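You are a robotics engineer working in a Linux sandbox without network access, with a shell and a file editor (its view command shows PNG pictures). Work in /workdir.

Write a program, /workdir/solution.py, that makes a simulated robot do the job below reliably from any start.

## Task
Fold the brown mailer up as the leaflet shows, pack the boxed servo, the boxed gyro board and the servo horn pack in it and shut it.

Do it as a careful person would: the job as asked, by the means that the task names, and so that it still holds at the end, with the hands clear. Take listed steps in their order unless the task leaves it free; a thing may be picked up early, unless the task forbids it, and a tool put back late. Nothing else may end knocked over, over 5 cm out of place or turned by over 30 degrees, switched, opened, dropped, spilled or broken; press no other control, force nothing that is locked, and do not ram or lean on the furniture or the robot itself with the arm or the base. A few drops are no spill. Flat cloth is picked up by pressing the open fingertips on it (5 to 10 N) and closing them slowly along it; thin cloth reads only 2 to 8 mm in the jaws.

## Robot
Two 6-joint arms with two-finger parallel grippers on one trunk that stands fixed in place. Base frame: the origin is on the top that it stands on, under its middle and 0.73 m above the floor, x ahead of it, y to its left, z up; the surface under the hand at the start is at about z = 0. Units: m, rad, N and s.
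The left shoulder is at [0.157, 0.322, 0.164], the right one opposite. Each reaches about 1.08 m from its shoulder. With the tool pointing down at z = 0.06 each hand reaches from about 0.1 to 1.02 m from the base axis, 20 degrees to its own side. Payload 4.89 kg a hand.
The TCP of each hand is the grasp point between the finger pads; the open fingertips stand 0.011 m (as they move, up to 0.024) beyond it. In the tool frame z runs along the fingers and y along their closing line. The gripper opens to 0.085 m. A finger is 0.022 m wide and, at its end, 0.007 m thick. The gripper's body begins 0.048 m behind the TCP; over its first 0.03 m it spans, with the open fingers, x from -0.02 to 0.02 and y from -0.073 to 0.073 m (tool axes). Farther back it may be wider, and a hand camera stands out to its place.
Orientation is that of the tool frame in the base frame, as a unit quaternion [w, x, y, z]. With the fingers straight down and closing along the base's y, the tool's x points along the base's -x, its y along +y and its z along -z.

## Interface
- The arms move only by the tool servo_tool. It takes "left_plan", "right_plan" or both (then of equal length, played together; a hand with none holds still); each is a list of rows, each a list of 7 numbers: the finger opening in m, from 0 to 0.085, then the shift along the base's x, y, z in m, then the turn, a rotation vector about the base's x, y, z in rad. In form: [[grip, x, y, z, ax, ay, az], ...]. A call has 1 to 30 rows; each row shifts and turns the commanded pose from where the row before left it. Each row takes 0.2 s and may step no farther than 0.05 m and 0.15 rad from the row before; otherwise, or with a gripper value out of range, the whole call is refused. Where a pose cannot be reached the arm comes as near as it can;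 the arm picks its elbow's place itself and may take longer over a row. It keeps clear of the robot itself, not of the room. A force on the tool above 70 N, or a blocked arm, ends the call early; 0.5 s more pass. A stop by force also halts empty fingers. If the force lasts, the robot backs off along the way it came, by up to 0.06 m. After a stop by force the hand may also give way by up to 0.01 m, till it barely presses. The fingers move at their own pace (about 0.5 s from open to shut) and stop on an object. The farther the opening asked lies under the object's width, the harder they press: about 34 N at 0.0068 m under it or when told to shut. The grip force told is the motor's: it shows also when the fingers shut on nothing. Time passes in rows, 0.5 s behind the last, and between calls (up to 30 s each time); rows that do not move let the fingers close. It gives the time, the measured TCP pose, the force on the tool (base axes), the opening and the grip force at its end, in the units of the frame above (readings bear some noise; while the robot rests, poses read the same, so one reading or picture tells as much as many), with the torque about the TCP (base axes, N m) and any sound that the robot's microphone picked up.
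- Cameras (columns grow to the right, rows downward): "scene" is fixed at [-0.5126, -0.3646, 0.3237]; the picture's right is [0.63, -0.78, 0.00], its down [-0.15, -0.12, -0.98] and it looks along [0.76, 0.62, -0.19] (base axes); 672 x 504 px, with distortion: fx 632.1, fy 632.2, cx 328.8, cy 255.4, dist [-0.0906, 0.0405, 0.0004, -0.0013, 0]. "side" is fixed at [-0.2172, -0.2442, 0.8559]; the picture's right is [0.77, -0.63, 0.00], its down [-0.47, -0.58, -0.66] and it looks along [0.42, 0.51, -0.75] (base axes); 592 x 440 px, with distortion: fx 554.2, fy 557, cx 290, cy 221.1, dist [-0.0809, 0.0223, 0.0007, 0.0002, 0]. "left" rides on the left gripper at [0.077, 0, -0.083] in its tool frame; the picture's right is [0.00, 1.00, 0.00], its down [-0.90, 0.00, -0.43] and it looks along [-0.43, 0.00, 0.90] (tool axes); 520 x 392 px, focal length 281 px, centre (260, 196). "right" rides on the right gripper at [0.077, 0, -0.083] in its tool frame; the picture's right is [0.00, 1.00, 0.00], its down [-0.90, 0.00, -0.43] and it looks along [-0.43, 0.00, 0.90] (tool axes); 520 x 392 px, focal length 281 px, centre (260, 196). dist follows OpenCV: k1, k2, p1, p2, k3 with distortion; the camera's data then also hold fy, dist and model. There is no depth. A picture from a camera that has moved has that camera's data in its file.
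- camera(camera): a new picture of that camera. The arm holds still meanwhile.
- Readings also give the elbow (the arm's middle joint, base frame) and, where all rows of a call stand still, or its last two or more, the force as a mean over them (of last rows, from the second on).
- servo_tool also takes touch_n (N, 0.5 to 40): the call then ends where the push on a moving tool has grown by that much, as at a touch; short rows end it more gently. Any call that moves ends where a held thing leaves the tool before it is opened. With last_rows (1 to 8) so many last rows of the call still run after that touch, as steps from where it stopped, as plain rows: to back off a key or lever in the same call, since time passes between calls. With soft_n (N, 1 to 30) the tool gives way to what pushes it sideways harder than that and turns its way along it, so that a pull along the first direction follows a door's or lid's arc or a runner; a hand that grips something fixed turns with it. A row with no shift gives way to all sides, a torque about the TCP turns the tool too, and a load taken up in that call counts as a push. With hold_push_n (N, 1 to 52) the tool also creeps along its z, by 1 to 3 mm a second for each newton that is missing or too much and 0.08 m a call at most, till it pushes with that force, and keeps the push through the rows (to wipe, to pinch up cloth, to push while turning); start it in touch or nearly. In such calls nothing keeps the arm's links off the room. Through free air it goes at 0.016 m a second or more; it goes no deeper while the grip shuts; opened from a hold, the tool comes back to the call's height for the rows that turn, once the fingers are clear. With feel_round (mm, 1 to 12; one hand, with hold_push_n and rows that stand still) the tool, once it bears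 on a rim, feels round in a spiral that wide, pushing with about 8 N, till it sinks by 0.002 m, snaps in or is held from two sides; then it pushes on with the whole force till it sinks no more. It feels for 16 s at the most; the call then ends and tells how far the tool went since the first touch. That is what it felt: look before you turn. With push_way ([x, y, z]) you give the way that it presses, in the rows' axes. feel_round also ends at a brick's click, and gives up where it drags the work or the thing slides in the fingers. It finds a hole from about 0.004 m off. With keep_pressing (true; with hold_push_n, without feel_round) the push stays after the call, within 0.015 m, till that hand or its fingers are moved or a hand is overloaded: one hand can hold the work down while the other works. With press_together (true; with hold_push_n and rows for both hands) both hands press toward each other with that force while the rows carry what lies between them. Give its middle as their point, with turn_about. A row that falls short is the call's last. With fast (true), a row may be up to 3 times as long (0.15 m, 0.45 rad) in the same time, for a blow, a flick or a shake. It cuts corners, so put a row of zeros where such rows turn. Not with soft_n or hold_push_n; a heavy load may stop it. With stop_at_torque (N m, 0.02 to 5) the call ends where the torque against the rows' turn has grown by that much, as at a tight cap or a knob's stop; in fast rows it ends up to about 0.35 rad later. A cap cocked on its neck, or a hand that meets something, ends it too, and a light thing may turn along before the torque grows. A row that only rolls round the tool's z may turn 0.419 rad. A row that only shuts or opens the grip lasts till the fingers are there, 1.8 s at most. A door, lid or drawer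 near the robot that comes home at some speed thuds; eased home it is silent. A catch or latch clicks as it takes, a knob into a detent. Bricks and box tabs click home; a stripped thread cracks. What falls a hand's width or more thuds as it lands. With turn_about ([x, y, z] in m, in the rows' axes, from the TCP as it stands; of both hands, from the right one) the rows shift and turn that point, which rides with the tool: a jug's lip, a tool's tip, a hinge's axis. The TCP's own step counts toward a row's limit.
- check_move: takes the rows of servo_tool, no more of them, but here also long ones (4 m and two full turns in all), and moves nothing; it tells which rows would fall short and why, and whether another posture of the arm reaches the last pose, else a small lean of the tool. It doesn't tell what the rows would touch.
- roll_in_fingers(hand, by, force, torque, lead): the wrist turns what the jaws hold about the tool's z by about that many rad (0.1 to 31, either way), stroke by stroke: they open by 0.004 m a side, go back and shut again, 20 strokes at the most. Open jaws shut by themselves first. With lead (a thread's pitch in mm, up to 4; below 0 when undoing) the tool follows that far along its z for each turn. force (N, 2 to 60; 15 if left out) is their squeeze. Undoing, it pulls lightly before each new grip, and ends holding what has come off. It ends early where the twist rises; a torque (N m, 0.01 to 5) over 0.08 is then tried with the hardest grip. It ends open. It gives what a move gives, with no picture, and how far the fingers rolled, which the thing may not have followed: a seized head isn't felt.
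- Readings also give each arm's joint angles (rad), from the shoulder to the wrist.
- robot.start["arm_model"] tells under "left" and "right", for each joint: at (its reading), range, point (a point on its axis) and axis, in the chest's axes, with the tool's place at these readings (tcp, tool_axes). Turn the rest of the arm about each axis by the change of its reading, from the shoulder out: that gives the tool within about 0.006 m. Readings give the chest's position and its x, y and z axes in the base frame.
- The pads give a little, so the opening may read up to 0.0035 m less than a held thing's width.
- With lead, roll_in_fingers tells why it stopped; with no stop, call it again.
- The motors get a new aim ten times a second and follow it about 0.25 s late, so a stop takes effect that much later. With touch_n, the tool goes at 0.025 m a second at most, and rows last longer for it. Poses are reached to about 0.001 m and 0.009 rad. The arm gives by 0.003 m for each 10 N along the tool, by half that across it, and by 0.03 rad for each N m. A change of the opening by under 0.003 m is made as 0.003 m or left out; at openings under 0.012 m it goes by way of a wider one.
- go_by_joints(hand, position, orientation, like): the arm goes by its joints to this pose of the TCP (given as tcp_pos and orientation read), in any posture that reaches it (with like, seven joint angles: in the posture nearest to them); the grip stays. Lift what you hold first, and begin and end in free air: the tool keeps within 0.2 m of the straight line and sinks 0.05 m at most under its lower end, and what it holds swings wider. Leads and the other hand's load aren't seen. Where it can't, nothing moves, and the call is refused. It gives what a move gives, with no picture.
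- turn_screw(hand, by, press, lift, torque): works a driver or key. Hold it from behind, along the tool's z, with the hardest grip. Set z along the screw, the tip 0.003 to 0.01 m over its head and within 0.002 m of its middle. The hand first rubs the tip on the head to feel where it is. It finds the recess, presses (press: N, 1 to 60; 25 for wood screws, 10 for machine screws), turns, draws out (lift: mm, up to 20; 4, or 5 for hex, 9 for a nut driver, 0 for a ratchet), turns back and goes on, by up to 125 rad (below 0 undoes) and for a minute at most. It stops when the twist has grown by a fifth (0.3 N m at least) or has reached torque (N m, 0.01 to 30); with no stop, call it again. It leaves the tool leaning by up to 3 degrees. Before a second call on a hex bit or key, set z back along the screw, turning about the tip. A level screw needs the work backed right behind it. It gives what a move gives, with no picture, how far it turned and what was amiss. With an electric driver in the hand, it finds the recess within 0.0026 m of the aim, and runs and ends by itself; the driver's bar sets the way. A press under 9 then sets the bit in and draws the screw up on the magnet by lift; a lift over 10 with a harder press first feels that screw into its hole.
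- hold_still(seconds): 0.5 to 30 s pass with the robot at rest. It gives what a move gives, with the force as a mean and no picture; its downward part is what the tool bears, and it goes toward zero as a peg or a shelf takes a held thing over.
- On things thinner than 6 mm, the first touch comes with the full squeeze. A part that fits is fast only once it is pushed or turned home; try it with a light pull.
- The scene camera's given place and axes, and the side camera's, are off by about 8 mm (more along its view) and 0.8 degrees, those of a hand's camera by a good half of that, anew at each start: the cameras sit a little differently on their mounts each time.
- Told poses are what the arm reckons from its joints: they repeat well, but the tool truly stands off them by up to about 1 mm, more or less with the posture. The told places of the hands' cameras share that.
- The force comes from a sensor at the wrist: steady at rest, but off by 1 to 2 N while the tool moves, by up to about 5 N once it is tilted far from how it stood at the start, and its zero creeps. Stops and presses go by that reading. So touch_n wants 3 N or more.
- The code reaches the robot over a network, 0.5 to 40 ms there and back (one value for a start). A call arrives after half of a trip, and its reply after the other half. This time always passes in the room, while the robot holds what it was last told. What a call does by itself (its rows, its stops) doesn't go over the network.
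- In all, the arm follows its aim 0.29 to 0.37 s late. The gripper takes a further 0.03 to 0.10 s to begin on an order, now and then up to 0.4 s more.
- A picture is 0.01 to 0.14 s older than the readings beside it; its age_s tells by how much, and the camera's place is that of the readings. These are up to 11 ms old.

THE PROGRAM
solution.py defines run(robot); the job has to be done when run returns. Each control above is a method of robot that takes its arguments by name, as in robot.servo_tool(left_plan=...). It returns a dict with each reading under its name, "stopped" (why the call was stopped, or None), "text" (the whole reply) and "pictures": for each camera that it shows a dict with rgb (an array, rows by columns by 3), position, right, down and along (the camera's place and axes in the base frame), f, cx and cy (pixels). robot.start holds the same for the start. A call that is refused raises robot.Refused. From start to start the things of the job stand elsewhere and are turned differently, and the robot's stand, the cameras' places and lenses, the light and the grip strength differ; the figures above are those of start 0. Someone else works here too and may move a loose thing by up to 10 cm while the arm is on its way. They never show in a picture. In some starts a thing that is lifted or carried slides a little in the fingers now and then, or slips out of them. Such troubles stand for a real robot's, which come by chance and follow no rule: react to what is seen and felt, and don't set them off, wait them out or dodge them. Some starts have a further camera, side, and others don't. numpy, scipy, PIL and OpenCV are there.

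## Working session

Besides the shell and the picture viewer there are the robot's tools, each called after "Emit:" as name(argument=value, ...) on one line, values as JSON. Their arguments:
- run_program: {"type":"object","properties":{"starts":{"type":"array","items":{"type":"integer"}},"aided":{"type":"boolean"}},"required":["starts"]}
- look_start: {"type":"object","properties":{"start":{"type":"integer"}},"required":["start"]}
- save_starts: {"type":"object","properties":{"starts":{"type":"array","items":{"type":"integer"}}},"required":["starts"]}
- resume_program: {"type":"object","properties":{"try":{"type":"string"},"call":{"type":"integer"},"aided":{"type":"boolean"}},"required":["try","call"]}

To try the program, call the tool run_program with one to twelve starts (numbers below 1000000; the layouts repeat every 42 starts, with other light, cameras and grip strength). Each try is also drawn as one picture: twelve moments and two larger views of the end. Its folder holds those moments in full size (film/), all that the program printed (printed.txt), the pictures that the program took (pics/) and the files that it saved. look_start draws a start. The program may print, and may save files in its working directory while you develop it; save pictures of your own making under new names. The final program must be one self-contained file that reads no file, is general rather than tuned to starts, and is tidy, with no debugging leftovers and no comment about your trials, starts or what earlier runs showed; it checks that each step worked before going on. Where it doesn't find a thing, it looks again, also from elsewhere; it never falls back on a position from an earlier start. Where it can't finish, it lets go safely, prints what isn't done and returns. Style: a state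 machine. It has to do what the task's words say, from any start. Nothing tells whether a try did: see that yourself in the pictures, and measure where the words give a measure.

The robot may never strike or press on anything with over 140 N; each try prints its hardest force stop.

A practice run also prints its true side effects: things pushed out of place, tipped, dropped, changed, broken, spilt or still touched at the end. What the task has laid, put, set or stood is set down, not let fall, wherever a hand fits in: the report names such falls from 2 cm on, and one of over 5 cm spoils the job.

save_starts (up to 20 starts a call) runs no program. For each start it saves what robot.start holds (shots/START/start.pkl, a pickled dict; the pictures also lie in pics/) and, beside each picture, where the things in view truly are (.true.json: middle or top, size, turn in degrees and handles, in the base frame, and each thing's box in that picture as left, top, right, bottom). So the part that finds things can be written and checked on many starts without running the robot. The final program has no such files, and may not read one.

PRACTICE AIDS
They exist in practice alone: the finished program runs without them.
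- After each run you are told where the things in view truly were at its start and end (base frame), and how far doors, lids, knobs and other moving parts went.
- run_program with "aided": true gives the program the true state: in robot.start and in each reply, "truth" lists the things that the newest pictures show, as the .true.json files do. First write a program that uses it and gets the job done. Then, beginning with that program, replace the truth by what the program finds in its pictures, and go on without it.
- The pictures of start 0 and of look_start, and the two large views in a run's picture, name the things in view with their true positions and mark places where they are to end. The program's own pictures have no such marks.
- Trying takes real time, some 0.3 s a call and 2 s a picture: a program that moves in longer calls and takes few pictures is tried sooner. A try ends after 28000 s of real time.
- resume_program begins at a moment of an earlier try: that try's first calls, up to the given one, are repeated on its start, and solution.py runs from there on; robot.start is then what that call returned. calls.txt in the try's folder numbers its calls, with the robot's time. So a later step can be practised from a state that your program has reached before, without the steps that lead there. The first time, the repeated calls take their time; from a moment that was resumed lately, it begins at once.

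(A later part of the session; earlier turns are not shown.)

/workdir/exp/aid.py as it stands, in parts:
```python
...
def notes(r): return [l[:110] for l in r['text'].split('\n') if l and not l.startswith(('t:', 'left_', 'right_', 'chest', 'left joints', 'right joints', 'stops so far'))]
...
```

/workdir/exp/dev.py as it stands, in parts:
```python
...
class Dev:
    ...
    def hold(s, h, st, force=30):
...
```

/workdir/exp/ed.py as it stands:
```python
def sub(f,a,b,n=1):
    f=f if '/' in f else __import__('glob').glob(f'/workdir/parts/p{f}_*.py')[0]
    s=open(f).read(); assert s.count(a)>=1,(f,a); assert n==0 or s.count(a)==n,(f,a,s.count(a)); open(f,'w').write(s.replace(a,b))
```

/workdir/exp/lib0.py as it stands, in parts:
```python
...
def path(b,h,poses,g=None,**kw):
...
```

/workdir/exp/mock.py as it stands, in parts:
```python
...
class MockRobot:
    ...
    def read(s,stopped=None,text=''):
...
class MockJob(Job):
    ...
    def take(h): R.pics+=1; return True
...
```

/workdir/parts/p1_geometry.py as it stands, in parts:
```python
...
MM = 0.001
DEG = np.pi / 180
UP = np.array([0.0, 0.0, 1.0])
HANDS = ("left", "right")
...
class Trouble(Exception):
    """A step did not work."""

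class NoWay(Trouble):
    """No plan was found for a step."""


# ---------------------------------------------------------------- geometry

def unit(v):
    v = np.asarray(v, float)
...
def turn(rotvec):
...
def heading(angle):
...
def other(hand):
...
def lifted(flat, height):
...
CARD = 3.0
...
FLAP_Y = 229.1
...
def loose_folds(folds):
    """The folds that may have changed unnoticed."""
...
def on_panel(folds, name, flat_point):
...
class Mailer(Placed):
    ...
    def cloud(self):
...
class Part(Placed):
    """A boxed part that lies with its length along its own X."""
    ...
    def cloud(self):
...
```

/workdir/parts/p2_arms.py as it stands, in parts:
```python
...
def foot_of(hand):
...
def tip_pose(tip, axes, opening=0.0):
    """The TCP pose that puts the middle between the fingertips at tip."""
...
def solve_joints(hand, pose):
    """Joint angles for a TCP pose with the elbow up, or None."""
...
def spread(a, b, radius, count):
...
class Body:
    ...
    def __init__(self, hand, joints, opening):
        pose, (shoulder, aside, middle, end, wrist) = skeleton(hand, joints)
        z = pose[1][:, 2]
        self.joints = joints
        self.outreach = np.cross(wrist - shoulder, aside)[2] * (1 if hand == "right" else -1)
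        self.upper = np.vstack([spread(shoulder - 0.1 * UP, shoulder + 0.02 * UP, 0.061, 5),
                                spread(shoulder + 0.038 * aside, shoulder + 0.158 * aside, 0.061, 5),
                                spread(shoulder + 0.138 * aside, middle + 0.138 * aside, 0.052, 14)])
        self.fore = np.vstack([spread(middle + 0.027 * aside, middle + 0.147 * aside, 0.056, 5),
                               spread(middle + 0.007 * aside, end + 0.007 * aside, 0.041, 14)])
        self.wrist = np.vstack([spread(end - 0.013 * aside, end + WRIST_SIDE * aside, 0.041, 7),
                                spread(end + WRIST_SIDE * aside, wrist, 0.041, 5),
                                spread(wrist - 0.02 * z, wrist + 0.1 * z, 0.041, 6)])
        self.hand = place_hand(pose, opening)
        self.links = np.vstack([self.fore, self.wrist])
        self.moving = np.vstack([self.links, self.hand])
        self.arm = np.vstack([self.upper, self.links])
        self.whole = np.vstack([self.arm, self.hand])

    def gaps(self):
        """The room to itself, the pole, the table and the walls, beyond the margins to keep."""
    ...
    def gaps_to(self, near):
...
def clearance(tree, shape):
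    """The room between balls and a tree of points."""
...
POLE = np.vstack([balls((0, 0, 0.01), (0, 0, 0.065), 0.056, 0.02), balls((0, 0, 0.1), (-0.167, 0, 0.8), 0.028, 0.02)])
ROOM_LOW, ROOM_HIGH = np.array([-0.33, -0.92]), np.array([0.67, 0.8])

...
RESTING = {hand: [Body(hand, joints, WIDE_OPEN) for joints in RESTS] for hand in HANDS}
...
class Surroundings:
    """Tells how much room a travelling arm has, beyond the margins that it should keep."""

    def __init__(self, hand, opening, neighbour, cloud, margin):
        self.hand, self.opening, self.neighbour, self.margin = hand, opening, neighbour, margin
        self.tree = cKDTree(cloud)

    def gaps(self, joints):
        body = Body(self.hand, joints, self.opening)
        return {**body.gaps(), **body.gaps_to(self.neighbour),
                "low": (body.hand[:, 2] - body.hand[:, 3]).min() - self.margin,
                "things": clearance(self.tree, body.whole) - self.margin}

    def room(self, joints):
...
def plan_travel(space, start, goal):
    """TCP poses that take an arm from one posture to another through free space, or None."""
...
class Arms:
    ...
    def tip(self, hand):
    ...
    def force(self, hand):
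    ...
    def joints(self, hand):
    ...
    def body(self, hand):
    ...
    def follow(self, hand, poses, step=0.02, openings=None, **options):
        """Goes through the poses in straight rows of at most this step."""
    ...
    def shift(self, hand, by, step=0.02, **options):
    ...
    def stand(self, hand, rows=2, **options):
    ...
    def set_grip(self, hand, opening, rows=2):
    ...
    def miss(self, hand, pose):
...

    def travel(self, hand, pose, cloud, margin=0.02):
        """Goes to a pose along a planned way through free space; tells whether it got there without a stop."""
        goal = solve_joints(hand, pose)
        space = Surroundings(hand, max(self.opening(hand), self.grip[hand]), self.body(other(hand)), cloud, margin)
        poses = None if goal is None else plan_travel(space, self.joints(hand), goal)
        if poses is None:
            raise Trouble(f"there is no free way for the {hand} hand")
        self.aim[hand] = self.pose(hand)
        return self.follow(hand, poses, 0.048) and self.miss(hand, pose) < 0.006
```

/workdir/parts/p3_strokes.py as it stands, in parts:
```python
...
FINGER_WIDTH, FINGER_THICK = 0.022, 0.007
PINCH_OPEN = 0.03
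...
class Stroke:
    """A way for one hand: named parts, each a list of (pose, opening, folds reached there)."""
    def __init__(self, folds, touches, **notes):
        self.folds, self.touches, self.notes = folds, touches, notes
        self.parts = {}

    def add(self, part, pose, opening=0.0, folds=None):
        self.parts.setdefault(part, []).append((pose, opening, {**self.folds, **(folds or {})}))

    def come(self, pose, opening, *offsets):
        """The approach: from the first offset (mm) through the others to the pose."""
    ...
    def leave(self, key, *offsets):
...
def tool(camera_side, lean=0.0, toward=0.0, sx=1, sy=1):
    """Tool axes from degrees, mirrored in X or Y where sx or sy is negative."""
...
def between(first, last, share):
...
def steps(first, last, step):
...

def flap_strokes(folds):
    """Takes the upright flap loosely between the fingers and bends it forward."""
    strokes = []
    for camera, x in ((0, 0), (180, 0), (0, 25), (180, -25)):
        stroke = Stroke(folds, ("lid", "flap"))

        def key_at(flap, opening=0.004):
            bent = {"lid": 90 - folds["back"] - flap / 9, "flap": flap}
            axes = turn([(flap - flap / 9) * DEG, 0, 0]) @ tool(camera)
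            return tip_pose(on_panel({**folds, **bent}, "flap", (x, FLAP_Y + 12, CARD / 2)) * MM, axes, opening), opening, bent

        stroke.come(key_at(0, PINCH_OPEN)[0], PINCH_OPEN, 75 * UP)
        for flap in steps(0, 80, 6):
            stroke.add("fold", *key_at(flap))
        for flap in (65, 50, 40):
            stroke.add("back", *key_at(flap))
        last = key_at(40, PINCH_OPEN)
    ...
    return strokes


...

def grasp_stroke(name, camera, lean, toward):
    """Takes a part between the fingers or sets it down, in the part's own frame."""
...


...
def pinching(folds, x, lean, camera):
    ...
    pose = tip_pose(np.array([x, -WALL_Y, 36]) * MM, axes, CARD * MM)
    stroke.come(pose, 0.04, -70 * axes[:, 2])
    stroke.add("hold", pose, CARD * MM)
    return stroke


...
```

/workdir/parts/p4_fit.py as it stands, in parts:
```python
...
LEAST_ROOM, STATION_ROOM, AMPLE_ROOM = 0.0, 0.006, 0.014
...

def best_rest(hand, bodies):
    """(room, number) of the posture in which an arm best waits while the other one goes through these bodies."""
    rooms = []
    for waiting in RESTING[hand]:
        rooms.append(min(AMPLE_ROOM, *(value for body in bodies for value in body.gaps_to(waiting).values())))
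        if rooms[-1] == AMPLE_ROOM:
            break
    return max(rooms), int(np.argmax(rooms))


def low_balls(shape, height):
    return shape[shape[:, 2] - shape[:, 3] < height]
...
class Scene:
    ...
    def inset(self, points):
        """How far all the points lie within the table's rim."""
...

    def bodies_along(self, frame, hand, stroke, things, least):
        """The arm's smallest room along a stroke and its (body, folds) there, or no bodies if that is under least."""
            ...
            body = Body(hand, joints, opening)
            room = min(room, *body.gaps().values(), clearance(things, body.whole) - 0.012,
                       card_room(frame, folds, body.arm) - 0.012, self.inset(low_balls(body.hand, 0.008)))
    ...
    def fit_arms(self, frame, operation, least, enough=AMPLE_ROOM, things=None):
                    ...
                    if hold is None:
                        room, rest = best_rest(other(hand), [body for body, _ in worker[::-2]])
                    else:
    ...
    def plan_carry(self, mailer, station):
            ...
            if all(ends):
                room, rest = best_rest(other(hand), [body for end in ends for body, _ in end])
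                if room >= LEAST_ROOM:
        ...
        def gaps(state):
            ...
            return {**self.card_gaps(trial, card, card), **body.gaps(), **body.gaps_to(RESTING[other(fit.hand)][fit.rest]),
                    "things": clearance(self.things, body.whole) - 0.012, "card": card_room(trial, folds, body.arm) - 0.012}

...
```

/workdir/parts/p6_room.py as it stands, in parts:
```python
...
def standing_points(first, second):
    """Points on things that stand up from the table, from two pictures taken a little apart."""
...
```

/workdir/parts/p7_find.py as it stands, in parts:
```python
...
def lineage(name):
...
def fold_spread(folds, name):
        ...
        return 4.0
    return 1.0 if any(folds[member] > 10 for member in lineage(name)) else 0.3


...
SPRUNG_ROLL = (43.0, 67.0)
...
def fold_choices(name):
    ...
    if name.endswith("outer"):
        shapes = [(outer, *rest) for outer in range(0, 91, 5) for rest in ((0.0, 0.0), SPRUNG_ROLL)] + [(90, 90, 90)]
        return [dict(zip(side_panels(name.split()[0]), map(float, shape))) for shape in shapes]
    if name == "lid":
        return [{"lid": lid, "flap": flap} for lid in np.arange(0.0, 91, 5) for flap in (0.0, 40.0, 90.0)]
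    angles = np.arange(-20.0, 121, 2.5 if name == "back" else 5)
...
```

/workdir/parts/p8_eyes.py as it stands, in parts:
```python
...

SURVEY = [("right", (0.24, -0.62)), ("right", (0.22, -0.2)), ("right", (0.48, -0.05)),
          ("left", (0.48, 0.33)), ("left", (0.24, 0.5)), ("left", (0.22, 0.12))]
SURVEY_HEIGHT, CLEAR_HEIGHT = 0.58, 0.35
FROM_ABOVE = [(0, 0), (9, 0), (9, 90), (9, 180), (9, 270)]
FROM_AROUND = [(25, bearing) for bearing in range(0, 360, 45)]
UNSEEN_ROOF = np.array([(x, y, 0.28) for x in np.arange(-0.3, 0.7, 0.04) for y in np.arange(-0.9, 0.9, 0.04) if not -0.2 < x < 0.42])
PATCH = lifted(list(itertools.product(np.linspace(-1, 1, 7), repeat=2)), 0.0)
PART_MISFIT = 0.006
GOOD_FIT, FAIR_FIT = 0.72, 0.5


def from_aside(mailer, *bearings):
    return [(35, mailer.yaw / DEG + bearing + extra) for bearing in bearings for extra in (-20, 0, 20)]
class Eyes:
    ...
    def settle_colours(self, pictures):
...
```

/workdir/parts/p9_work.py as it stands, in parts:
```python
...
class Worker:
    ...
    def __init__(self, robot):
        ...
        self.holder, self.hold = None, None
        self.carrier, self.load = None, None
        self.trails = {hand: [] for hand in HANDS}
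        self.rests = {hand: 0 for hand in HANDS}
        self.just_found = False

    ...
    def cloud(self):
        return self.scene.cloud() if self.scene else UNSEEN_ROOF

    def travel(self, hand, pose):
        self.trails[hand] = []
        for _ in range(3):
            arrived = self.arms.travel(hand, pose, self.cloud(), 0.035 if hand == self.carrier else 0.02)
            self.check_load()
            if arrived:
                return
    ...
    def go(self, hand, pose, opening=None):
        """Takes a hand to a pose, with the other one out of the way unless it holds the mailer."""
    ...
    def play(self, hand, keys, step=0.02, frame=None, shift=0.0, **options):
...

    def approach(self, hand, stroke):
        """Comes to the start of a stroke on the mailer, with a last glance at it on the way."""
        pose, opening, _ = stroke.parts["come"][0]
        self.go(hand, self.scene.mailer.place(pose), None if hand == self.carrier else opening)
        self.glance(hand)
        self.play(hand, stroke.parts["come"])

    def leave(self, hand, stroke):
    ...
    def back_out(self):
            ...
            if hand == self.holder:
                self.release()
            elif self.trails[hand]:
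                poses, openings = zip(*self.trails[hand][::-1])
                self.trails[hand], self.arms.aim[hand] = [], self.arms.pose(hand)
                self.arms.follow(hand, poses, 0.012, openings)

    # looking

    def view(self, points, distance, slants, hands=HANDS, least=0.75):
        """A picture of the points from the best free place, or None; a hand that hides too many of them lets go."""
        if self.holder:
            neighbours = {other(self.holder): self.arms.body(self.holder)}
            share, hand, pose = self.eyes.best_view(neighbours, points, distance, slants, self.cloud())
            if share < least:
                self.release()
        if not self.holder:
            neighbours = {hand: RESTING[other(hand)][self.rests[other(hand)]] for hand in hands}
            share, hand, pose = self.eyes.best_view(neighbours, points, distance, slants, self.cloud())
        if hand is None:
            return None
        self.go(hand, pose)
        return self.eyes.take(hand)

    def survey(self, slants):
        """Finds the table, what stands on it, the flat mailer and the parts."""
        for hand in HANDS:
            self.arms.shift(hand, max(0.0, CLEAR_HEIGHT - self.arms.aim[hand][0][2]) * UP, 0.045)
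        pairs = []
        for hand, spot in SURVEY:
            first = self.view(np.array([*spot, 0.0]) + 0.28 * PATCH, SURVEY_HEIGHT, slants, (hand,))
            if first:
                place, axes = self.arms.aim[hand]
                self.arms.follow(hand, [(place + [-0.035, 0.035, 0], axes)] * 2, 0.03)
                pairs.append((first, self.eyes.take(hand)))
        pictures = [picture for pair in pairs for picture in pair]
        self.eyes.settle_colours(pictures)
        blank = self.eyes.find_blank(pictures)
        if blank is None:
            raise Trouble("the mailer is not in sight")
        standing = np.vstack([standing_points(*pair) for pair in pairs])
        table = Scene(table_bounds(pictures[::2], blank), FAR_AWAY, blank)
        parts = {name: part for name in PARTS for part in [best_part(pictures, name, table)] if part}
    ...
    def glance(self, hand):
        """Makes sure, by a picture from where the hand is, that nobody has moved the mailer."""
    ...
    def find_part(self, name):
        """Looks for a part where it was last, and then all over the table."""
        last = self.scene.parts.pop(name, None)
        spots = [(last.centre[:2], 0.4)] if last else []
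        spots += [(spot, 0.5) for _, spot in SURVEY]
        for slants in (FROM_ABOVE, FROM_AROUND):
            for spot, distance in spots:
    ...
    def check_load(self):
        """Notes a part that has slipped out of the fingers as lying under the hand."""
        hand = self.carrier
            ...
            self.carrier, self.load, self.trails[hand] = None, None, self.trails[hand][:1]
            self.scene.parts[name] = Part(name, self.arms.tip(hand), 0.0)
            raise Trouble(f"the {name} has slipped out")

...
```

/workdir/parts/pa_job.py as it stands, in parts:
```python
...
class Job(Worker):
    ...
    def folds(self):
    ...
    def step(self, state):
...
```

```bash
cd /workdir && cat > exp/lid2d.py <<'E'
"""Quasi-static side view of lid and flap under the fingers (mm, degrees)."""
import numpy as np, itertools, sys
from scipy.optimize import minimize
D=np.pi/180; L,F=109.5,56.; H=np.array([56.5,64.6])
def dirv(a): return np.array([-np.sin(a*D),np.cos(a*D)])
def nrm(a): return np.array([np.cos(a*D),np.sin(a*D)])
def cage(lid,flap,r,w,lean=None):
    if lean is None: lean=lid-90+np.arcsin(min(1,(r*np.sin(flap*D)+1.5*(1-np.cos(flap*D)))/w))/D
    P=H+L*dirv(lid)+r*dirv(lid+flap)+1.5*nrm(lid+flap); u=dirv(90+lean)
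    back=7*np.clip((90+lean-lid-flap)/9,0,1)
    return np.array([*(P-u*(w/2+back)),lean,w])
def on_lid(lid,d,w,lean):
    P=H+(L-d)*dirv(lid)+1.5*nrm(lid); return np.array([*(P+dirv(90+lean)*w/2),lean,w])
def old(lid,flap,lean):
    s=np.clip((lid+flap-90-lean)/9,-1,1); P=H+L*dirv(lid)+(45-7*s)*dirv(lid+flap)+1.5*nrm(lid+flap)
    return np.array([*(P+7*s*dirv(90+lean)),lean,0])
def contacts(q,key):
    lid,flap=q; A=H+L*dirv(lid); T=A+F*dirv(lid+flap); c,u,up,w=key[:2],dirv(90+key[2]),dirv(key[2]),key[3]; out=[]
    for s in(1,-1):
        for t in(w/2,w/2+7):
            p=c+s*t*u
            for o,a,n in((H,lid,L),(A,lid+flap,F)):
                r=(p-o)@dirv(a); g=(p-o)@nrm(a)-1.5; out.append((-g if 0<r<n and g>-4 else -9,r))
        for p in(A,T):
            a,b=s*(p-c)@u-w/2,(p-c)@up
            dist=np.hypot(max(-a,a-7,0),max(-b,b-37,0)); out.append((1.5-dist,a+b))
    a,b=T[0]+56.5,T[1]-63.5; out.append((1.5-np.hypot(max(abs(a)-1.5,0),max(b,0)),0.3*(a+b)))
    return np.array(out),T
def sim(keys,mu,rho,ratio,off,lid0=1,trace=False):
    q=np.array([lid0,rho],float); rest=q.copy(); k=np.array([ratio,1.]); K=3000.; margin=None
    keys=[a+(b-a)*t for a,b in zip(keys,keys[1:]) for t in np.linspace(0,1,int(np.linalg.norm((b-a)*[1,1,.5,.5])/0.8)+2)[1:]]
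    C,_=contacts(q,keys[0]); N=np.zeros(len(C))
    for key in keys:
        key=key+[*off,0,0]
        for _ in range(2):
            def E(x):
                c,_=contacts(x,key); return (k*(x-rest)**2).sum()/2+K*(np.maximum(c[:,0],0)**2).sum()/2+mu*(N*np.hypot(c[:,1]-C[:,1],0.02)).sum()+0.5*((x-q)**2).sum()
            x=minimize(E,q,method='Nelder-Mead',options=dict(xatol=2e-3,fatol=1e-2,initial_simplex=q+[[0,0],[.5,0],[0,1]])).x
            c,T=contacts(x,key); N=0.5*N+0.5*K*np.maximum(c[:,0],0)
        q,C=x,c; rest=np.maximum(rest,0.64*q-7)
        if margin is None and T[1]<65: margin=T[0]+53.5
        if trace: print(key.round(0),q.round(0),T.round(0),np.flatnonzero(N>1))
    return margin,q
OLD=[old(*t) for t in [(0,20,-10),(0,42,-10),(3,55,-8),(8,66,-4),(14,76,0),(22,86,5),(31,95,10),(40,104,16),(47,111,21),(53,114,25),(58,114,27),(62,113,28)]]
def NEW(r=34,w=38):
    K=[cage(0,5,r,w,-25),cage(0,38,r,w,-25),cage(1,55,r,w,-25),cage(3,70,r,w,-25)]+[cage(l,f,r,w) for l,f in((7,84),(15,95),(25,103),(36,109),(46,113),(55,114),(62,113),(68,108))]
    return K+[on_lid(69,32,w+3,18),on_lid(72,30,w+6,0),on_lid(80,30,w+6,0),on_lid(89,30,w+6,0)]
def job(a):
    m,q=sim(*a); return (None if m is None else round(m,1)),q.round(0)
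if __name__=='__main__':
    from multiprocessing import Pool
    print(np.round(NEW(),0))
    cases=[(mu,rho,ratio,off) for mu in(0.35,1.0) for rho,ratio,off in((38,1.06,(0,0)),(58,1.06,(-2,0)),(30,0.7,(4,0)),(80,1.5,(-4,0)),(38,1.5,(-4,2)))]
    for name,keys in(('old',OLD),('new',NEW())):
        for c,r in zip(cases,Pool(2).map(job,[(keys,*c) for c in cases])): print(name,c,r,flush=True)
E
time OMP_NUM_THREADS=1 python3 exp/lid2d.py
```

```text
[[ 79. 197. -25.  38.]
 [ 60. 191. -25.  38.]
 [ 51. 183. -25.  38.]
 [ 36. 177. -25.  38.]
 [ 27. 169. -15.  38.]
 [ 15. 158.  -6.  38.]
 [  1. 145.   2.  38.]
 [-10. 129.  10.  38.]
 [-18. 115.  17.  38.]
 [-24. 103.  26.  38.]
 [-29.  93.  33.  38.]
 [-35.  85.  43.  38.]
 [-35.  87.  18.  41.]
 [-41.  91.   0.  44.]
 [-44.  80.   0.  44.]
 [-45.  67.   0.  44.]]
old (0.35, 38, 1.06, (0, 0)) (np.float64(-47.4), array([86., 38.]))
old (0.35, 58, 1.06, (-2, 0)) (np.float64(6.6), array([ 64., 110.]))
old (0.35, 30, 0.7, (4, 0)) (np.float64(-50.5), array([87., 30.]))
old (0.35, 80, 1.5, (-4, 0)) (None, array([ 1., 80.]))
old (0.35, 38, 1.5, (-4, 2)) (np.float64(-47.2), array([84., 38.]))
old (1.0, 38, 1.06, (0, 0)) (np.float64(11.4), array([ 67., 115.]))
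old (1.0, 58, 1.06, (-2, 0)) (np.float64(5.8), array([ 61., 110.]))
old (1.0, 30, 0.7, (4, 0)) (np.float64(-50.5), array([87., 30.]))
old (1.0, 80, 1.5, (-4, 0)) (None, array([ 1., 80.]))
old (1.0, 38, 1.5, (-4, 2)) (np.float64(2.7), array([ 63., 106.]))
new (0.35, 38, 1.06, (0, 0)) (np.float64(-47.4), array([89., 38.]))
new (0.35, 58, 1.06, (-2, 0)) (np.float64(8.6), array([89., 90.]))
new (0.35, 30, 0.7, (4, 0)) (np.float64(-50.5), array([89., 30.]))
new (0.35, 80, 1.5, (-4, 0)) (np.float64(2.7), array([89., 90.]))
new (0.35, 38, 1.5, (-4, 2)) (np.float64(-47.0), array([88., 38.]))
new (1.0, 38, 1.06, (0, 0)) (np.float64(16.5), array([89., 90.]))
new (1.0, 58, 1.06, (-2, 0)) (np.float64(6.8), array([89., 90.]))
new (1.0, 30, 0.7, (4, 0)) (np.float64(-50.5), array([89., 30.]))
new (1.0, 80, 1.5, (-4, 0)) (np.float64(2.7), array([89., 90.]))
new (1.0, 38, 1.5, (-4, 2)) (np.float64(2.5), array([88., 92.]))
real	0m49.453s
user	1m30.383s
sys	0m0.227s
```

```bash
cd /workdir && cat > exp/lid2.py <<'E'
from lid2d import *
from multiprocessing import Pool
def A(rho,l0=0):
    T=[(0,35,44,-25),(0,55,42,-25),(1,70,39,-25),(5,84,36,-18),(13,95,35,-8),(24,103,34,1),(36,109,34,10),(46,113,34,17),(55,114,34,25),(62,113,34,31),(67,110,32,34)]
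    K=[cage(max(l,l0),f,r,38,lean+max(0,l0-l)) for l,f,r,lean in T]
    return [K[0]+[10,15,0,0]]+K+[on_lid(69,32,41,18),on_lid(72,30,44,0),on_lid(80,30,44,0),on_lid(89,30,44,0)]
def B(rho,l0=0):
    T=[(0,35,44,-25),(0,55,42,-25),(0,72,39,-25),(2,88,36,-22),(8,100,34,-13),(18,110,33,-5),(30,116,32,3),(42,118,32,13),(53,118,32,22),(62,115,32,28),(67,110,32,30)]
    K=[cage(max(l,l0),f,r,36,lean+max(0,l0-l)) for l,f,r,lean in T]
    return [K[0]+[10,15,0,0]]+K+[on_lid(69,32,40,16),on_lid(72,30,44,0),on_lid(80,30,44,0),on_lid(89,30,44,0)]
def job(a):
    f,mu,rho,ratio,off,l0=a; m,q=sim(f(rho,l0),mu,rho,ratio,off,l0); return -99 if m is None else round(m)
if __name__=='__main__':
    for f in(A,B):
        for mu in(0.6,0.85):
            for rho,l0 in((35,0),(48,-3),(48,14),(80,0)):
                print(f.__name__,mu,rho,l0,Pool(2).map(job,[(f,mu,rho,ra,off,l0) for ra in(0.8,1.4) for off in((3,0),(-3,2))]),flush=True)
E
cd exp; time OMP_NUM_THREADS=1 python3 lid2.py
```

```text
A 0.6 35 0 [-49, -49, -49, -48]
A 0.6 48 -3 [-43, -43, 18, 3]
A 0.6 48 14 [-43, -43, -43, 9]
A 0.6 80 0 [13, 3, 13, 3]
A 0.85 35 0 [-49, -49, 27, 6]
A 0.85 48 -3 [16, 3, 15, 3]
A 0.85 48 14 [26, 5, 18, 4]
A 0.85 80 0 [14, 3, 13, 3]
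B 0.6 35 0 [-49, -49, -49, -49]
B 0.6 48 -3 [-43, -43, 17, 6]
B 0.6 48 14 [-43, -43, -43, 13]
B 0.6 80 0 [16, 6, 16, 6]
B 0.85 35 0 [-49, -49, -49, 23]
B 0.85 48 -3 [20, 6, 17, 6]
B 0.85 48 14 [27, 8, 20, 6]
B 0.85 80 0 [16, 6, 16, 6]
real	3m16.113s
user	5m40.603s
sys	0m0.477s
```

```bash
cd /workdir && cp -r parts /tmp/parts_057 && python3 - <<'E'
import sys,re; sys.path.insert(0,'exp')
from ed import sub
# room, swept body, knocks, carrying over the table
sub('1','''class NoWay(Trouble):
    """No plan was found for a step."""
''','''class NoWay(Trouble):
    """No plan was found for a step."""


class Knock(Trouble):
    """A travelling arm met something."""
''')
sub('2','np.array([-0.33, -0.92]), np.array([0.67, 0.8])','np.array([-0.24, -0.92]), np.array([0.665, 0.8])')
sub('2','''        self.upper = np.vstack([spread(shoulder - 0.1 * UP, shoulder + 0.02 * UP, 0.061, 5),
                                spread(shoulder + 0.038 * aside, shoulder + 0.158 * aside, 0.061, 5),
                                spread(shoulder + 0.138 * aside, middle + 0.138 * aside, 0.052, 14)])
''','''        swinging = np.vstack([spread(shoulder + 0.038 * aside, shoulder + 0.158 * aside, 0.061, 5),
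                              spread(shoulder + 0.138 * aside, middle + 0.138 * aside, 0.052, 14)])
        self.upper = np.vstack([spread(shoulder - 0.1 * UP, shoulder + 0.02 * UP, 0.061, 5), swinging])
''')
sub('2','''        self.whole = np.vstack([self.arm, self.hand])
''','''        self.whole = np.vstack([self.arm, self.hand])
        self.swept = np.vstack([swinging, self.moving])
''')
sub('2','''    def __init__(self, hand, opening, neighbour, cloud, margin):
        self.hand, self.opening, self.neighbour, self.margin = hand, opening, neighbour, margin
        self.tree = cKDTree(cloud)
''','''    def __init__(self, hand, opening, neighbour, cloud, margin=0.02, inset=None):
        self.hand, self.opening, self.neighbour, self.margin, self.inset = hand, opening, neighbour, margin, inset
        self.tree = cKDTree(cloud)
''')
sub('2','''                "things": clearance(self.tree, body.whole) - self.margin}
''','''                "things": min(clearance(self.tree, body.moving) - self.margin, clearance(self.tree, body.swept) - 0.012),
                "over the table": self.inset(body.place) - 0.05 if self.inset else 1.0}
''')
sub('2','''        self.joints = joints
''','''        self.joints, self.place = joints, pose[0]
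''')
sub('2','''    def travel(self, hand, pose, cloud, margin=0.02):
        """Goes to a pose along a planned way through free space; tells whether it got there without a stop."""
        goal = solve_joints(hand, pose)
        space = Surroundings(hand, max(self.opening(hand), self.grip[hand]), self.body(other(hand)), cloud, margin)
        poses = None if goal is None else plan_travel(space, self.joints(hand), goal)
        if poses is None:
            raise Trouble(f"there is no free way for the {hand} hand")
        self.aim[hand] = self.pose(hand)
        return self.follow(hand, poses, 0.048) and self.miss(hand, pose) < 0.006
''','''    def surroundings(self, hand, cloud, *margins):
        return Surroundings(hand, max(self.opening(hand), self.grip[hand]), self.body(other(hand)), cloud, *margins)

    def travel(self, hand, pose, space):
        """Goes to a pose along a planned way through free space; tells whether it got there without a stop."""
        goal = solve_joints(hand, pose)
        poses = None if goal is None else plan_travel(space, self.joints(hand), goal)
        if poses is None:
            raise NoWay(f"there is no free way for the {hand} hand")
        self.aim[hand] = self.pose(hand)
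        if not self.follow(hand, poses, 0.048) and "left the tool" not in self.reading["stopped"]:
            passed = int(np.argmin([self.miss(hand, step) for step in poses]))
            self.follow(hand, [self.pose(hand), *poses[:passed][:-4:-1]])
            raise Knock(f"the {hand} arm met something on its way")
        return self.miss(hand, pose) < 0.006
''')
# rests that are clear of things
sub('4','''def best_rest(hand, bodies):
    """(room, number) of the posture in which an arm best waits while the other one goes through these bodies."""
    rooms = []
    for waiting in RESTING[hand]:
        rooms.append(min(AMPLE_ROOM, *(value for body in bodies for value in body.gaps_to(waiting).values())))
        if rooms[-1] == AMPLE_ROOM:
            break
    return max(rooms), int(np.argmax(rooms))


''','')
sub('4','''    def bodies_along(self,''','''    def best_rest(self, hand, bodies):
        """(room, number) of the posture in which an arm best waits while the other one goes through these bodies."""
        rooms = []
        for waiting in RESTING[hand]:
            rooms.append(min(AMPLE_ROOM, clearance(self.things, waiting.swept) - 0.012,
                             *(value for body in bodies for value in body.gaps_to(waiting).values())))
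            if rooms[-1] == AMPLE_ROOM:
                break
        return max(rooms), int(np.argmax(rooms))

    def bodies_along(self,''')
sub('4','room, rest = best_rest(other(hand), [body for body, _ in worker[::-2]])','room, rest = self.best_rest(other(hand), [body for body, _ in worker[::-2]])')
sub('4','room, rest = best_rest(other(hand), [body for end','room, rest = self.best_rest(other(hand), [body for end')
sub('4','clearance(things, body.whole) - 0.012','clearance(things, body.swept) - 0.012')
sub('4','clearance(self.things, body.whole) - 0.012','clearance(self.things, body.swept) - 0.012')
# flap and lid
s=open('parts/p3_strokes.py').read()
a,b=s.index('def flap_strokes'),s.index('def grasp_stroke')
s=s[:a]+'''def lid_shape(folds, lid, flap):
    """The folds with the lid this far forward of upright, and the flap at this angle to it."""
    return folds | {"lid": lid + 90 - folds["back"], "flap": flap}


def flap_strokes(folds):
    """Takes the flap loosely between the fingers and bends it forward, with the lid leant back."""
    strokes = []
    first, last, rest = (folds["lid"] + folds["back"] - 90, folds["flap"]), (-20, 104), (-6, 56)
    for camera, x in ((0, 0), (180, 0), (0, 25), (180, -25)):
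        stroke = Stroke(folds, ("lid", "flap"))

        def key_at(angles, opening=0.004):
            bent, axes = lid_shape(folds, *angles), turn([sum(angles) * DEG, 0, 0]) @ tool(camera)
            return tip_pose(on_panel(bent, "flap", (x, FLAP_Y + 12, CARD / 2)) * MM, axes, opening), opening, bent

        pose = key_at(first, PINCH_OPEN)[0]
        stroke.come(pose, PINCH_OPEN, -75 * pose[1][:, 2])
        for share in steps(0, 1, 0.06):
            stroke.add("fold", *key_at(between(first, last, share)))
        for share in (0.33, 0.67, 1):
            stroke.add("back", *key_at(between(last, rest, share)))
        free = key_at(rest, PINCH_OPEN)
        stroke.leave(free, (0, 0, 0), -65 * free[0][1][:, 2])
        strokes.append(stroke)
    return strokes


# The lid's angle from upright, the flap's fold, how far from its crease a finger bears on it, and the hand's forward lean.
TUCK = [(0, 35, 44, -25), (0, 55, 42, -25), (0, 72, 39, -25), (2, 88, 36, -22), (8, 100, 34, -13), (18, 110, 33, -5),
        (30, 116, 32, 3), (42, 118, 32, 13), (53, 118, 32, 22), (62, 115, 32, 28), (67, 110, 32, 30)]
TUCK_GAP = 0.036


def lid_strokes(folds):
    """One finger bends the flap under and puts it in behind the front wall, while the other brings the lid down and home."""
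    strokes = []
    start = min(folds["lid"] + folds["back"] - 90, 55)
    for camera, x in ((0, 0), (180, 0), (0, 25), (180, -25)):
        stroke = Stroke(folds, ("lid", "flap", "front"))

        def key_at(lid, flap, panel, y, lean, opening, aside):
            bent, tilt = lid_shape(folds, lid, flap), turn([lean * DEG, 0, 0])
            return tip_pose(on_panel(bent, panel, (x, y, 0)) * MM + aside * tilt[:, 1], tilt @ tool(camera), opening), opening, bent

        for lid, flap, radius, lean in TUCK:
            ahead = start * max(0, 1 - lid / 62)
            edge = FINGER_THICK * np.clip((90 + lean - lid - flap) / 9, 0, 1)
            stroke.add("fold", *key_at(lid + ahead, flap, "flap", FLAP_Y + radius, lean + ahead, TUCK_GAP, TUCK_GAP / 2 + edge))
        for lid, lean, opening in ((69, 16, 0.04), (72, 0, 0.044), (80, 0, 0.044), (88, 0, 0.044)):
            stroke.add("shut", *key_at(lid, 180 - lid, "lid", FLAP_Y - 30, lean, opening, -opening / 2))
        place, axes = stroke.parts["fold"][0][0]
        stroke.come((place + [0, 0.008, 0.008], axes), TUCK_GAP, (0, 15, 40))
        stroke.leave(stroke.parts["shut"][-1], 70 * UP)
        strokes.append(stroke)
    return strokes


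'''+s[b:]
s=s.replace('''        self.parts = {}

    def add(self, part, pose, opening=0.0, folds=None):
        self.parts.setdefault(part, []).append(''','''        self.parts = {"come": []}

    def add(self, part, pose, opening=0.0, folds=None):
        self.parts.setdefault(part, []).append(''')
open('parts/p3_strokes.py','w').write(s)
# perception
sub('7','''        shapes = [(outer, *rest) for outer in range(0, 91, 5) for rest in ((0.0, 0.0), SPRUNG_ROLL)] + [(90, 90, 90)]
''','''        shapes = [(outer, 0, 0) for outer in range(0, 91, 5)] + [(outer, *SPRUNG_ROLL) for outer in range(0, 66, 5)] + [(90, 90, 90)]
''')
sub('7','''    return 1.0 if any(folds[member] > 10 for member in lineage(name)) else 0.3
''','''    if all(folds[member] < 10 for member in lineage(name)):
        return 0.3
    return 4.0 if name == "flap" else 1.0
''')
sub('7','for flap in (0.0, 40.0, 90.0)]','for flap in (0.0, 55.0, 90.0)]')
sub('7','np.arange(0.0, 91, 5) for flap','np.arange(-10.0, 91, 5) for flap')
E
grep -n "def sub" -A8 exp/ed.py
```

```text
1:def sub(f,a,b,n=1):
2-    f=f if '/' in f else __import__('glob').glob(f'/workdir/parts/p{f}_*.py')[0]
3-    s=open(f).read(); assert s.count(a)>=1,(f,a); assert n==0 or s.count(a)==n,(f,a,s.count(a)); open(f,'w').write(s.replace(a,b))
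```

```bash
cd /workdir && python3 - <<'E'
import sys,re; sys.path.insert(0,'exp')
from ed import sub
sub('8','''UNSEEN_ROOF = np.array([(x, y, 0.28) for x in np.arange(-0.3, 0.7, 0.04) for y in np.arange(-0.9, 0.9, 0.04) if not -0.2 < x < 0.42])
PATCH = lifted(list(itertools.product(np.linspace(-1, 1, 7), repeat=2)), 0.0)
''','''PATCH = lifted(list(itertools.product(np.linspace(-1, 1, 7), repeat=2)), 0.0)
BEHIND_SHOULDERS = {hand: foot_of(hand) + [-0.18, 0, 0.14] + PATCH * [0.05, 0.2, 0] for hand in HANDS}
# Until the table has been seen, the arms keep clear of these places.
UNSEEN = np.array([(x, y, 0.28) for x in np.arange(-0.3, 0.7, 0.04) for y in np.arange(-0.9, 0.9, 0.04) if not -0.2 < x < 0.42]
                  + [(-0.125, y, 0.16) for y in np.arange(-0.7, 0.7, 0.02)])
''')
sub('9','''        return self.scene.cloud() if self.scene else UNSEEN_ROOF

    def travel(self, hand, pose):
        self.trails[hand] = []
        for _ in range(3):
            arrived = self.arms.travel(hand, pose, self.cloud(), 0.035 if hand == self.carrier else 0.02)
''','''        return self.scene.cloud() if self.scene else UNSEEN

    def travel(self, hand, pose):
        self.trails[hand] = []
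        margins = (0.035, self.scene.inset) if hand == self.carrier else ()
        for _ in range(3):
            arrived = self.arms.travel(hand, pose, self.arms.surroundings(hand, self.cloud(), *margins))
''')
sub('9','''    def approach(self, hand, stroke):
        """Comes to the start of a stroke on the mailer, with a last glance at it on the way."""
        pose, opening, _ = stroke.parts["come"][0]
        self.go(hand, self.scene.mailer.place(pose), None if hand == self.carrier else opening)
        self.glance(hand)
        self.play(hand, stroke.parts["come"])
''','''    def approach(self, hand, stroke, shift=0.0):
        """Comes to the start of a stroke on the mailer, with a last glance at it on the way."""
        pose, opening, _ = stroke.parts["come"][0]
        self.go(hand, self.scene.mailer.place(pose), opening)
        self.glance(hand)
        self.play(hand, stroke.parts["come"], shift=shift)
''')
sub('9','''        pairs = []
        for hand, spot in SURVEY:
            first = self.view(np.array([*spot, 0.0]) + 0.28 * PATCH, SURVEY_HEIGHT, slants, (hand,))
            if first:
                place, axes = self.arms.aim[hand]
                self.arms.follow(hand, [(place + [-0.035, 0.035, 0], axes)] * 2, 0.03)
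                pairs.append((first, self.eyes.take(hand)))
        pictures = [picture for pair in pairs for picture in pair]
        self.eyes.settle_colours(pictures)
''','''        pairs, behind = [], []
        for hand in HANDS[::-1]:
            behind += self.view_twice(hand, BEHIND_SHOULDERS[hand], 0.42, FROM_AROUND)
            for spot in SURVEY[hand]:
                pairs += self.view_twice(hand, np.array([*spot, 0.0]) + 0.28 * PATCH, SURVEY_HEIGHT, slants)
        pictures = [picture for pair in pairs for picture in pair]
        self.eyes.settle_colours(pictures)
''')
sub('9','''        standing = np.vstack([standing_points(*pair) for pair in pairs])
''','''        standing = np.vstack([standing_points(*pair) for pair in pairs + behind])
''')
sub('9','''    def survey(self, slants):
''','''    def view_twice(self, hand, points, distance, slants):
        """A list of one pair of pictures taken a little apart, or an empty one."""
        first = self.view(points, distance, slants, (hand,))
        if not first:
            return []
        (place, axes), space = self.arms.aim[hand], self.arms.surroundings(hand, self.cloud())
        beside = [(place + 0.05 * heading(angle * DEG), axes) for angle in (135, 45, 225, 315)]
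        self.arms.follow(hand, [max(beside, key=lambda pose: min(0.0, space.room(solve_joints(hand, pose))))] * 2, 0.03)
        return [(first, self.eyes.take(hand))]

    def survey(self, slants):
''')
sub('8','''SURVEY = [("right", (0.24, -0.62)), ("right", (0.22, -0.2)), ("right", (0.48, -0.05)),
          ("left", (0.48, 0.33)), ("left", (0.24, 0.5)), ("left", (0.22, 0.12))]
''','''SURVEY = {"right": [(0.24, -0.62), (0.22, -0.2), (0.48, -0.05)], "left": [(0.24, 0.5), (0.48, 0.33), (0.22, 0.12)]}
''')
sub('9','''        last = self.scene.parts.pop(name, None)
        spots = [(last.centre[:2], 0.4)] if last else []
        spots += [(spot, 0.5) for _, spot in SURVEY]
''','''        last = self.scene.parts.pop(name, self.dropped.pop(name, None))
        spots = [(last.centre[:2], 0.4)] if last else []
        spots += [(spot, 0.5) for hand in HANDS for spot in SURVEY[hand]]
''')
sub('9','''        """Notes a part that has slipped out of the fingers as lying under the hand."""''','''        """Notes where a part has slipped out of the fingers."""''')
sub('9','''            self.scene.parts[name] = Part(name, self.arms.tip(hand), 0.0)
            raise Trouble(f"the {name} has slipped out")''','''            self.dropped[name] = Part(name, self.arms.tip(hand), 0.0)
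            raise Trouble(f"the {name} has slipped out")''')
sub('9','''        self.carrier, self.load = None, None
        self.trails = {''','''        self.carrier, self.load = None, None
        self.free_front = 0.0
        self.dropped = {}
        self.trails = {''')
sub('9','''        self.release()
        self.approach(hand, hold)
        self.holder, self.hold = hand, hold
        if "press" in hold.notes:
            self.arms.shift(hand, -0.02 * UP, 0.004, touch_n=5)
            self.arms.stand(hand, 6, hold_push_n=hold.notes["press"], keep_pressing=True, push_way=[0, 0, -1])
            held = self.arms.force(hand)[2] > 0.5 * hold.notes["press"]
        else:
            self.arms.set_grip(hand, 0.0, 3)
            held = 0.0012 < self.arms.opening(hand) < 0.006
            self.scene.mailer = self.scene.mailer.bent({"front": 90.0})
        if not held:
            raise Trouble("the mailer is not held")

    def release(self):
        if self.holder:
            hand, keys = self.holder, self.hold.parts["come"]
            self.holder, self.hold = None, None
''','''        self.release()
        mailer = self.scene.mailer
        if "press" in hold.notes:
            self.approach(hand, hold)
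            self.arms.shift(hand, -0.02 * UP, 0.004, touch_n=5)
            self.arms.stand(hand, 6, hold_push_n=hold.notes["press"], keep_pressing=True, push_way=[0, 0, -1])
            held = self.arms.force(hand)[2] > 0.5 * hold.notes["press"]
        else:
            self.free_front = mailer.folds["front"]
            self.approach(hand, hold, -0.049 * np.cos(self.free_front * DEG) * mailer.axes[:, 1])
            self.play(hand, hold.parts["hold"] * 3, 0.006)
            held = 0.0012 < self.arms.opening(hand) < 0.006
            self.scene.mailer = mailer.bent({"front": 90.0})
        self.holder, self.hold = hand, hold
        if not held:
            raise Trouble("the mailer is not held")

    def release(self):
        if self.holder:
            hand, keys = self.holder, self.hold.parts["come"]
            if "press" not in self.hold.notes and "front" in loose_folds(self.scene.mailer.folds):
                self.scene.mailer = self.scene.mailer.bent({"front": self.free_front})
            self.holder, self.hold = None, None
''')
sub('3','''    stroke.come(pose, 0.04, -70 * axes[:, 2])
    stroke.add("hold", pose, CARD * MM)
''','''    stroke.come(pose, 0.04, -70 * axes[:, 2])
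    stroke.add("hold", pose)
''')
E
grep -n '"hold"' parts/*.py
```

```text
parts/p3_strokes.py:437:    stroke.add("hold", (pose[0] + 0.002 * UP, axes), opening)
parts/p3_strokes.py:447:    stroke.add("hold", pose)
parts/p4_fit.py:201:            joints = solve_joints(fit.hand, trial.place(fit.stroke.parts["hold"][0][0]))
parts/p9_work.py:200:            self.play(hand, hold.parts["hold"] * 3, 0.006)
parts/p9_work.py:249:                    grip = fit.stroke.parts["hold"][0][0]
```

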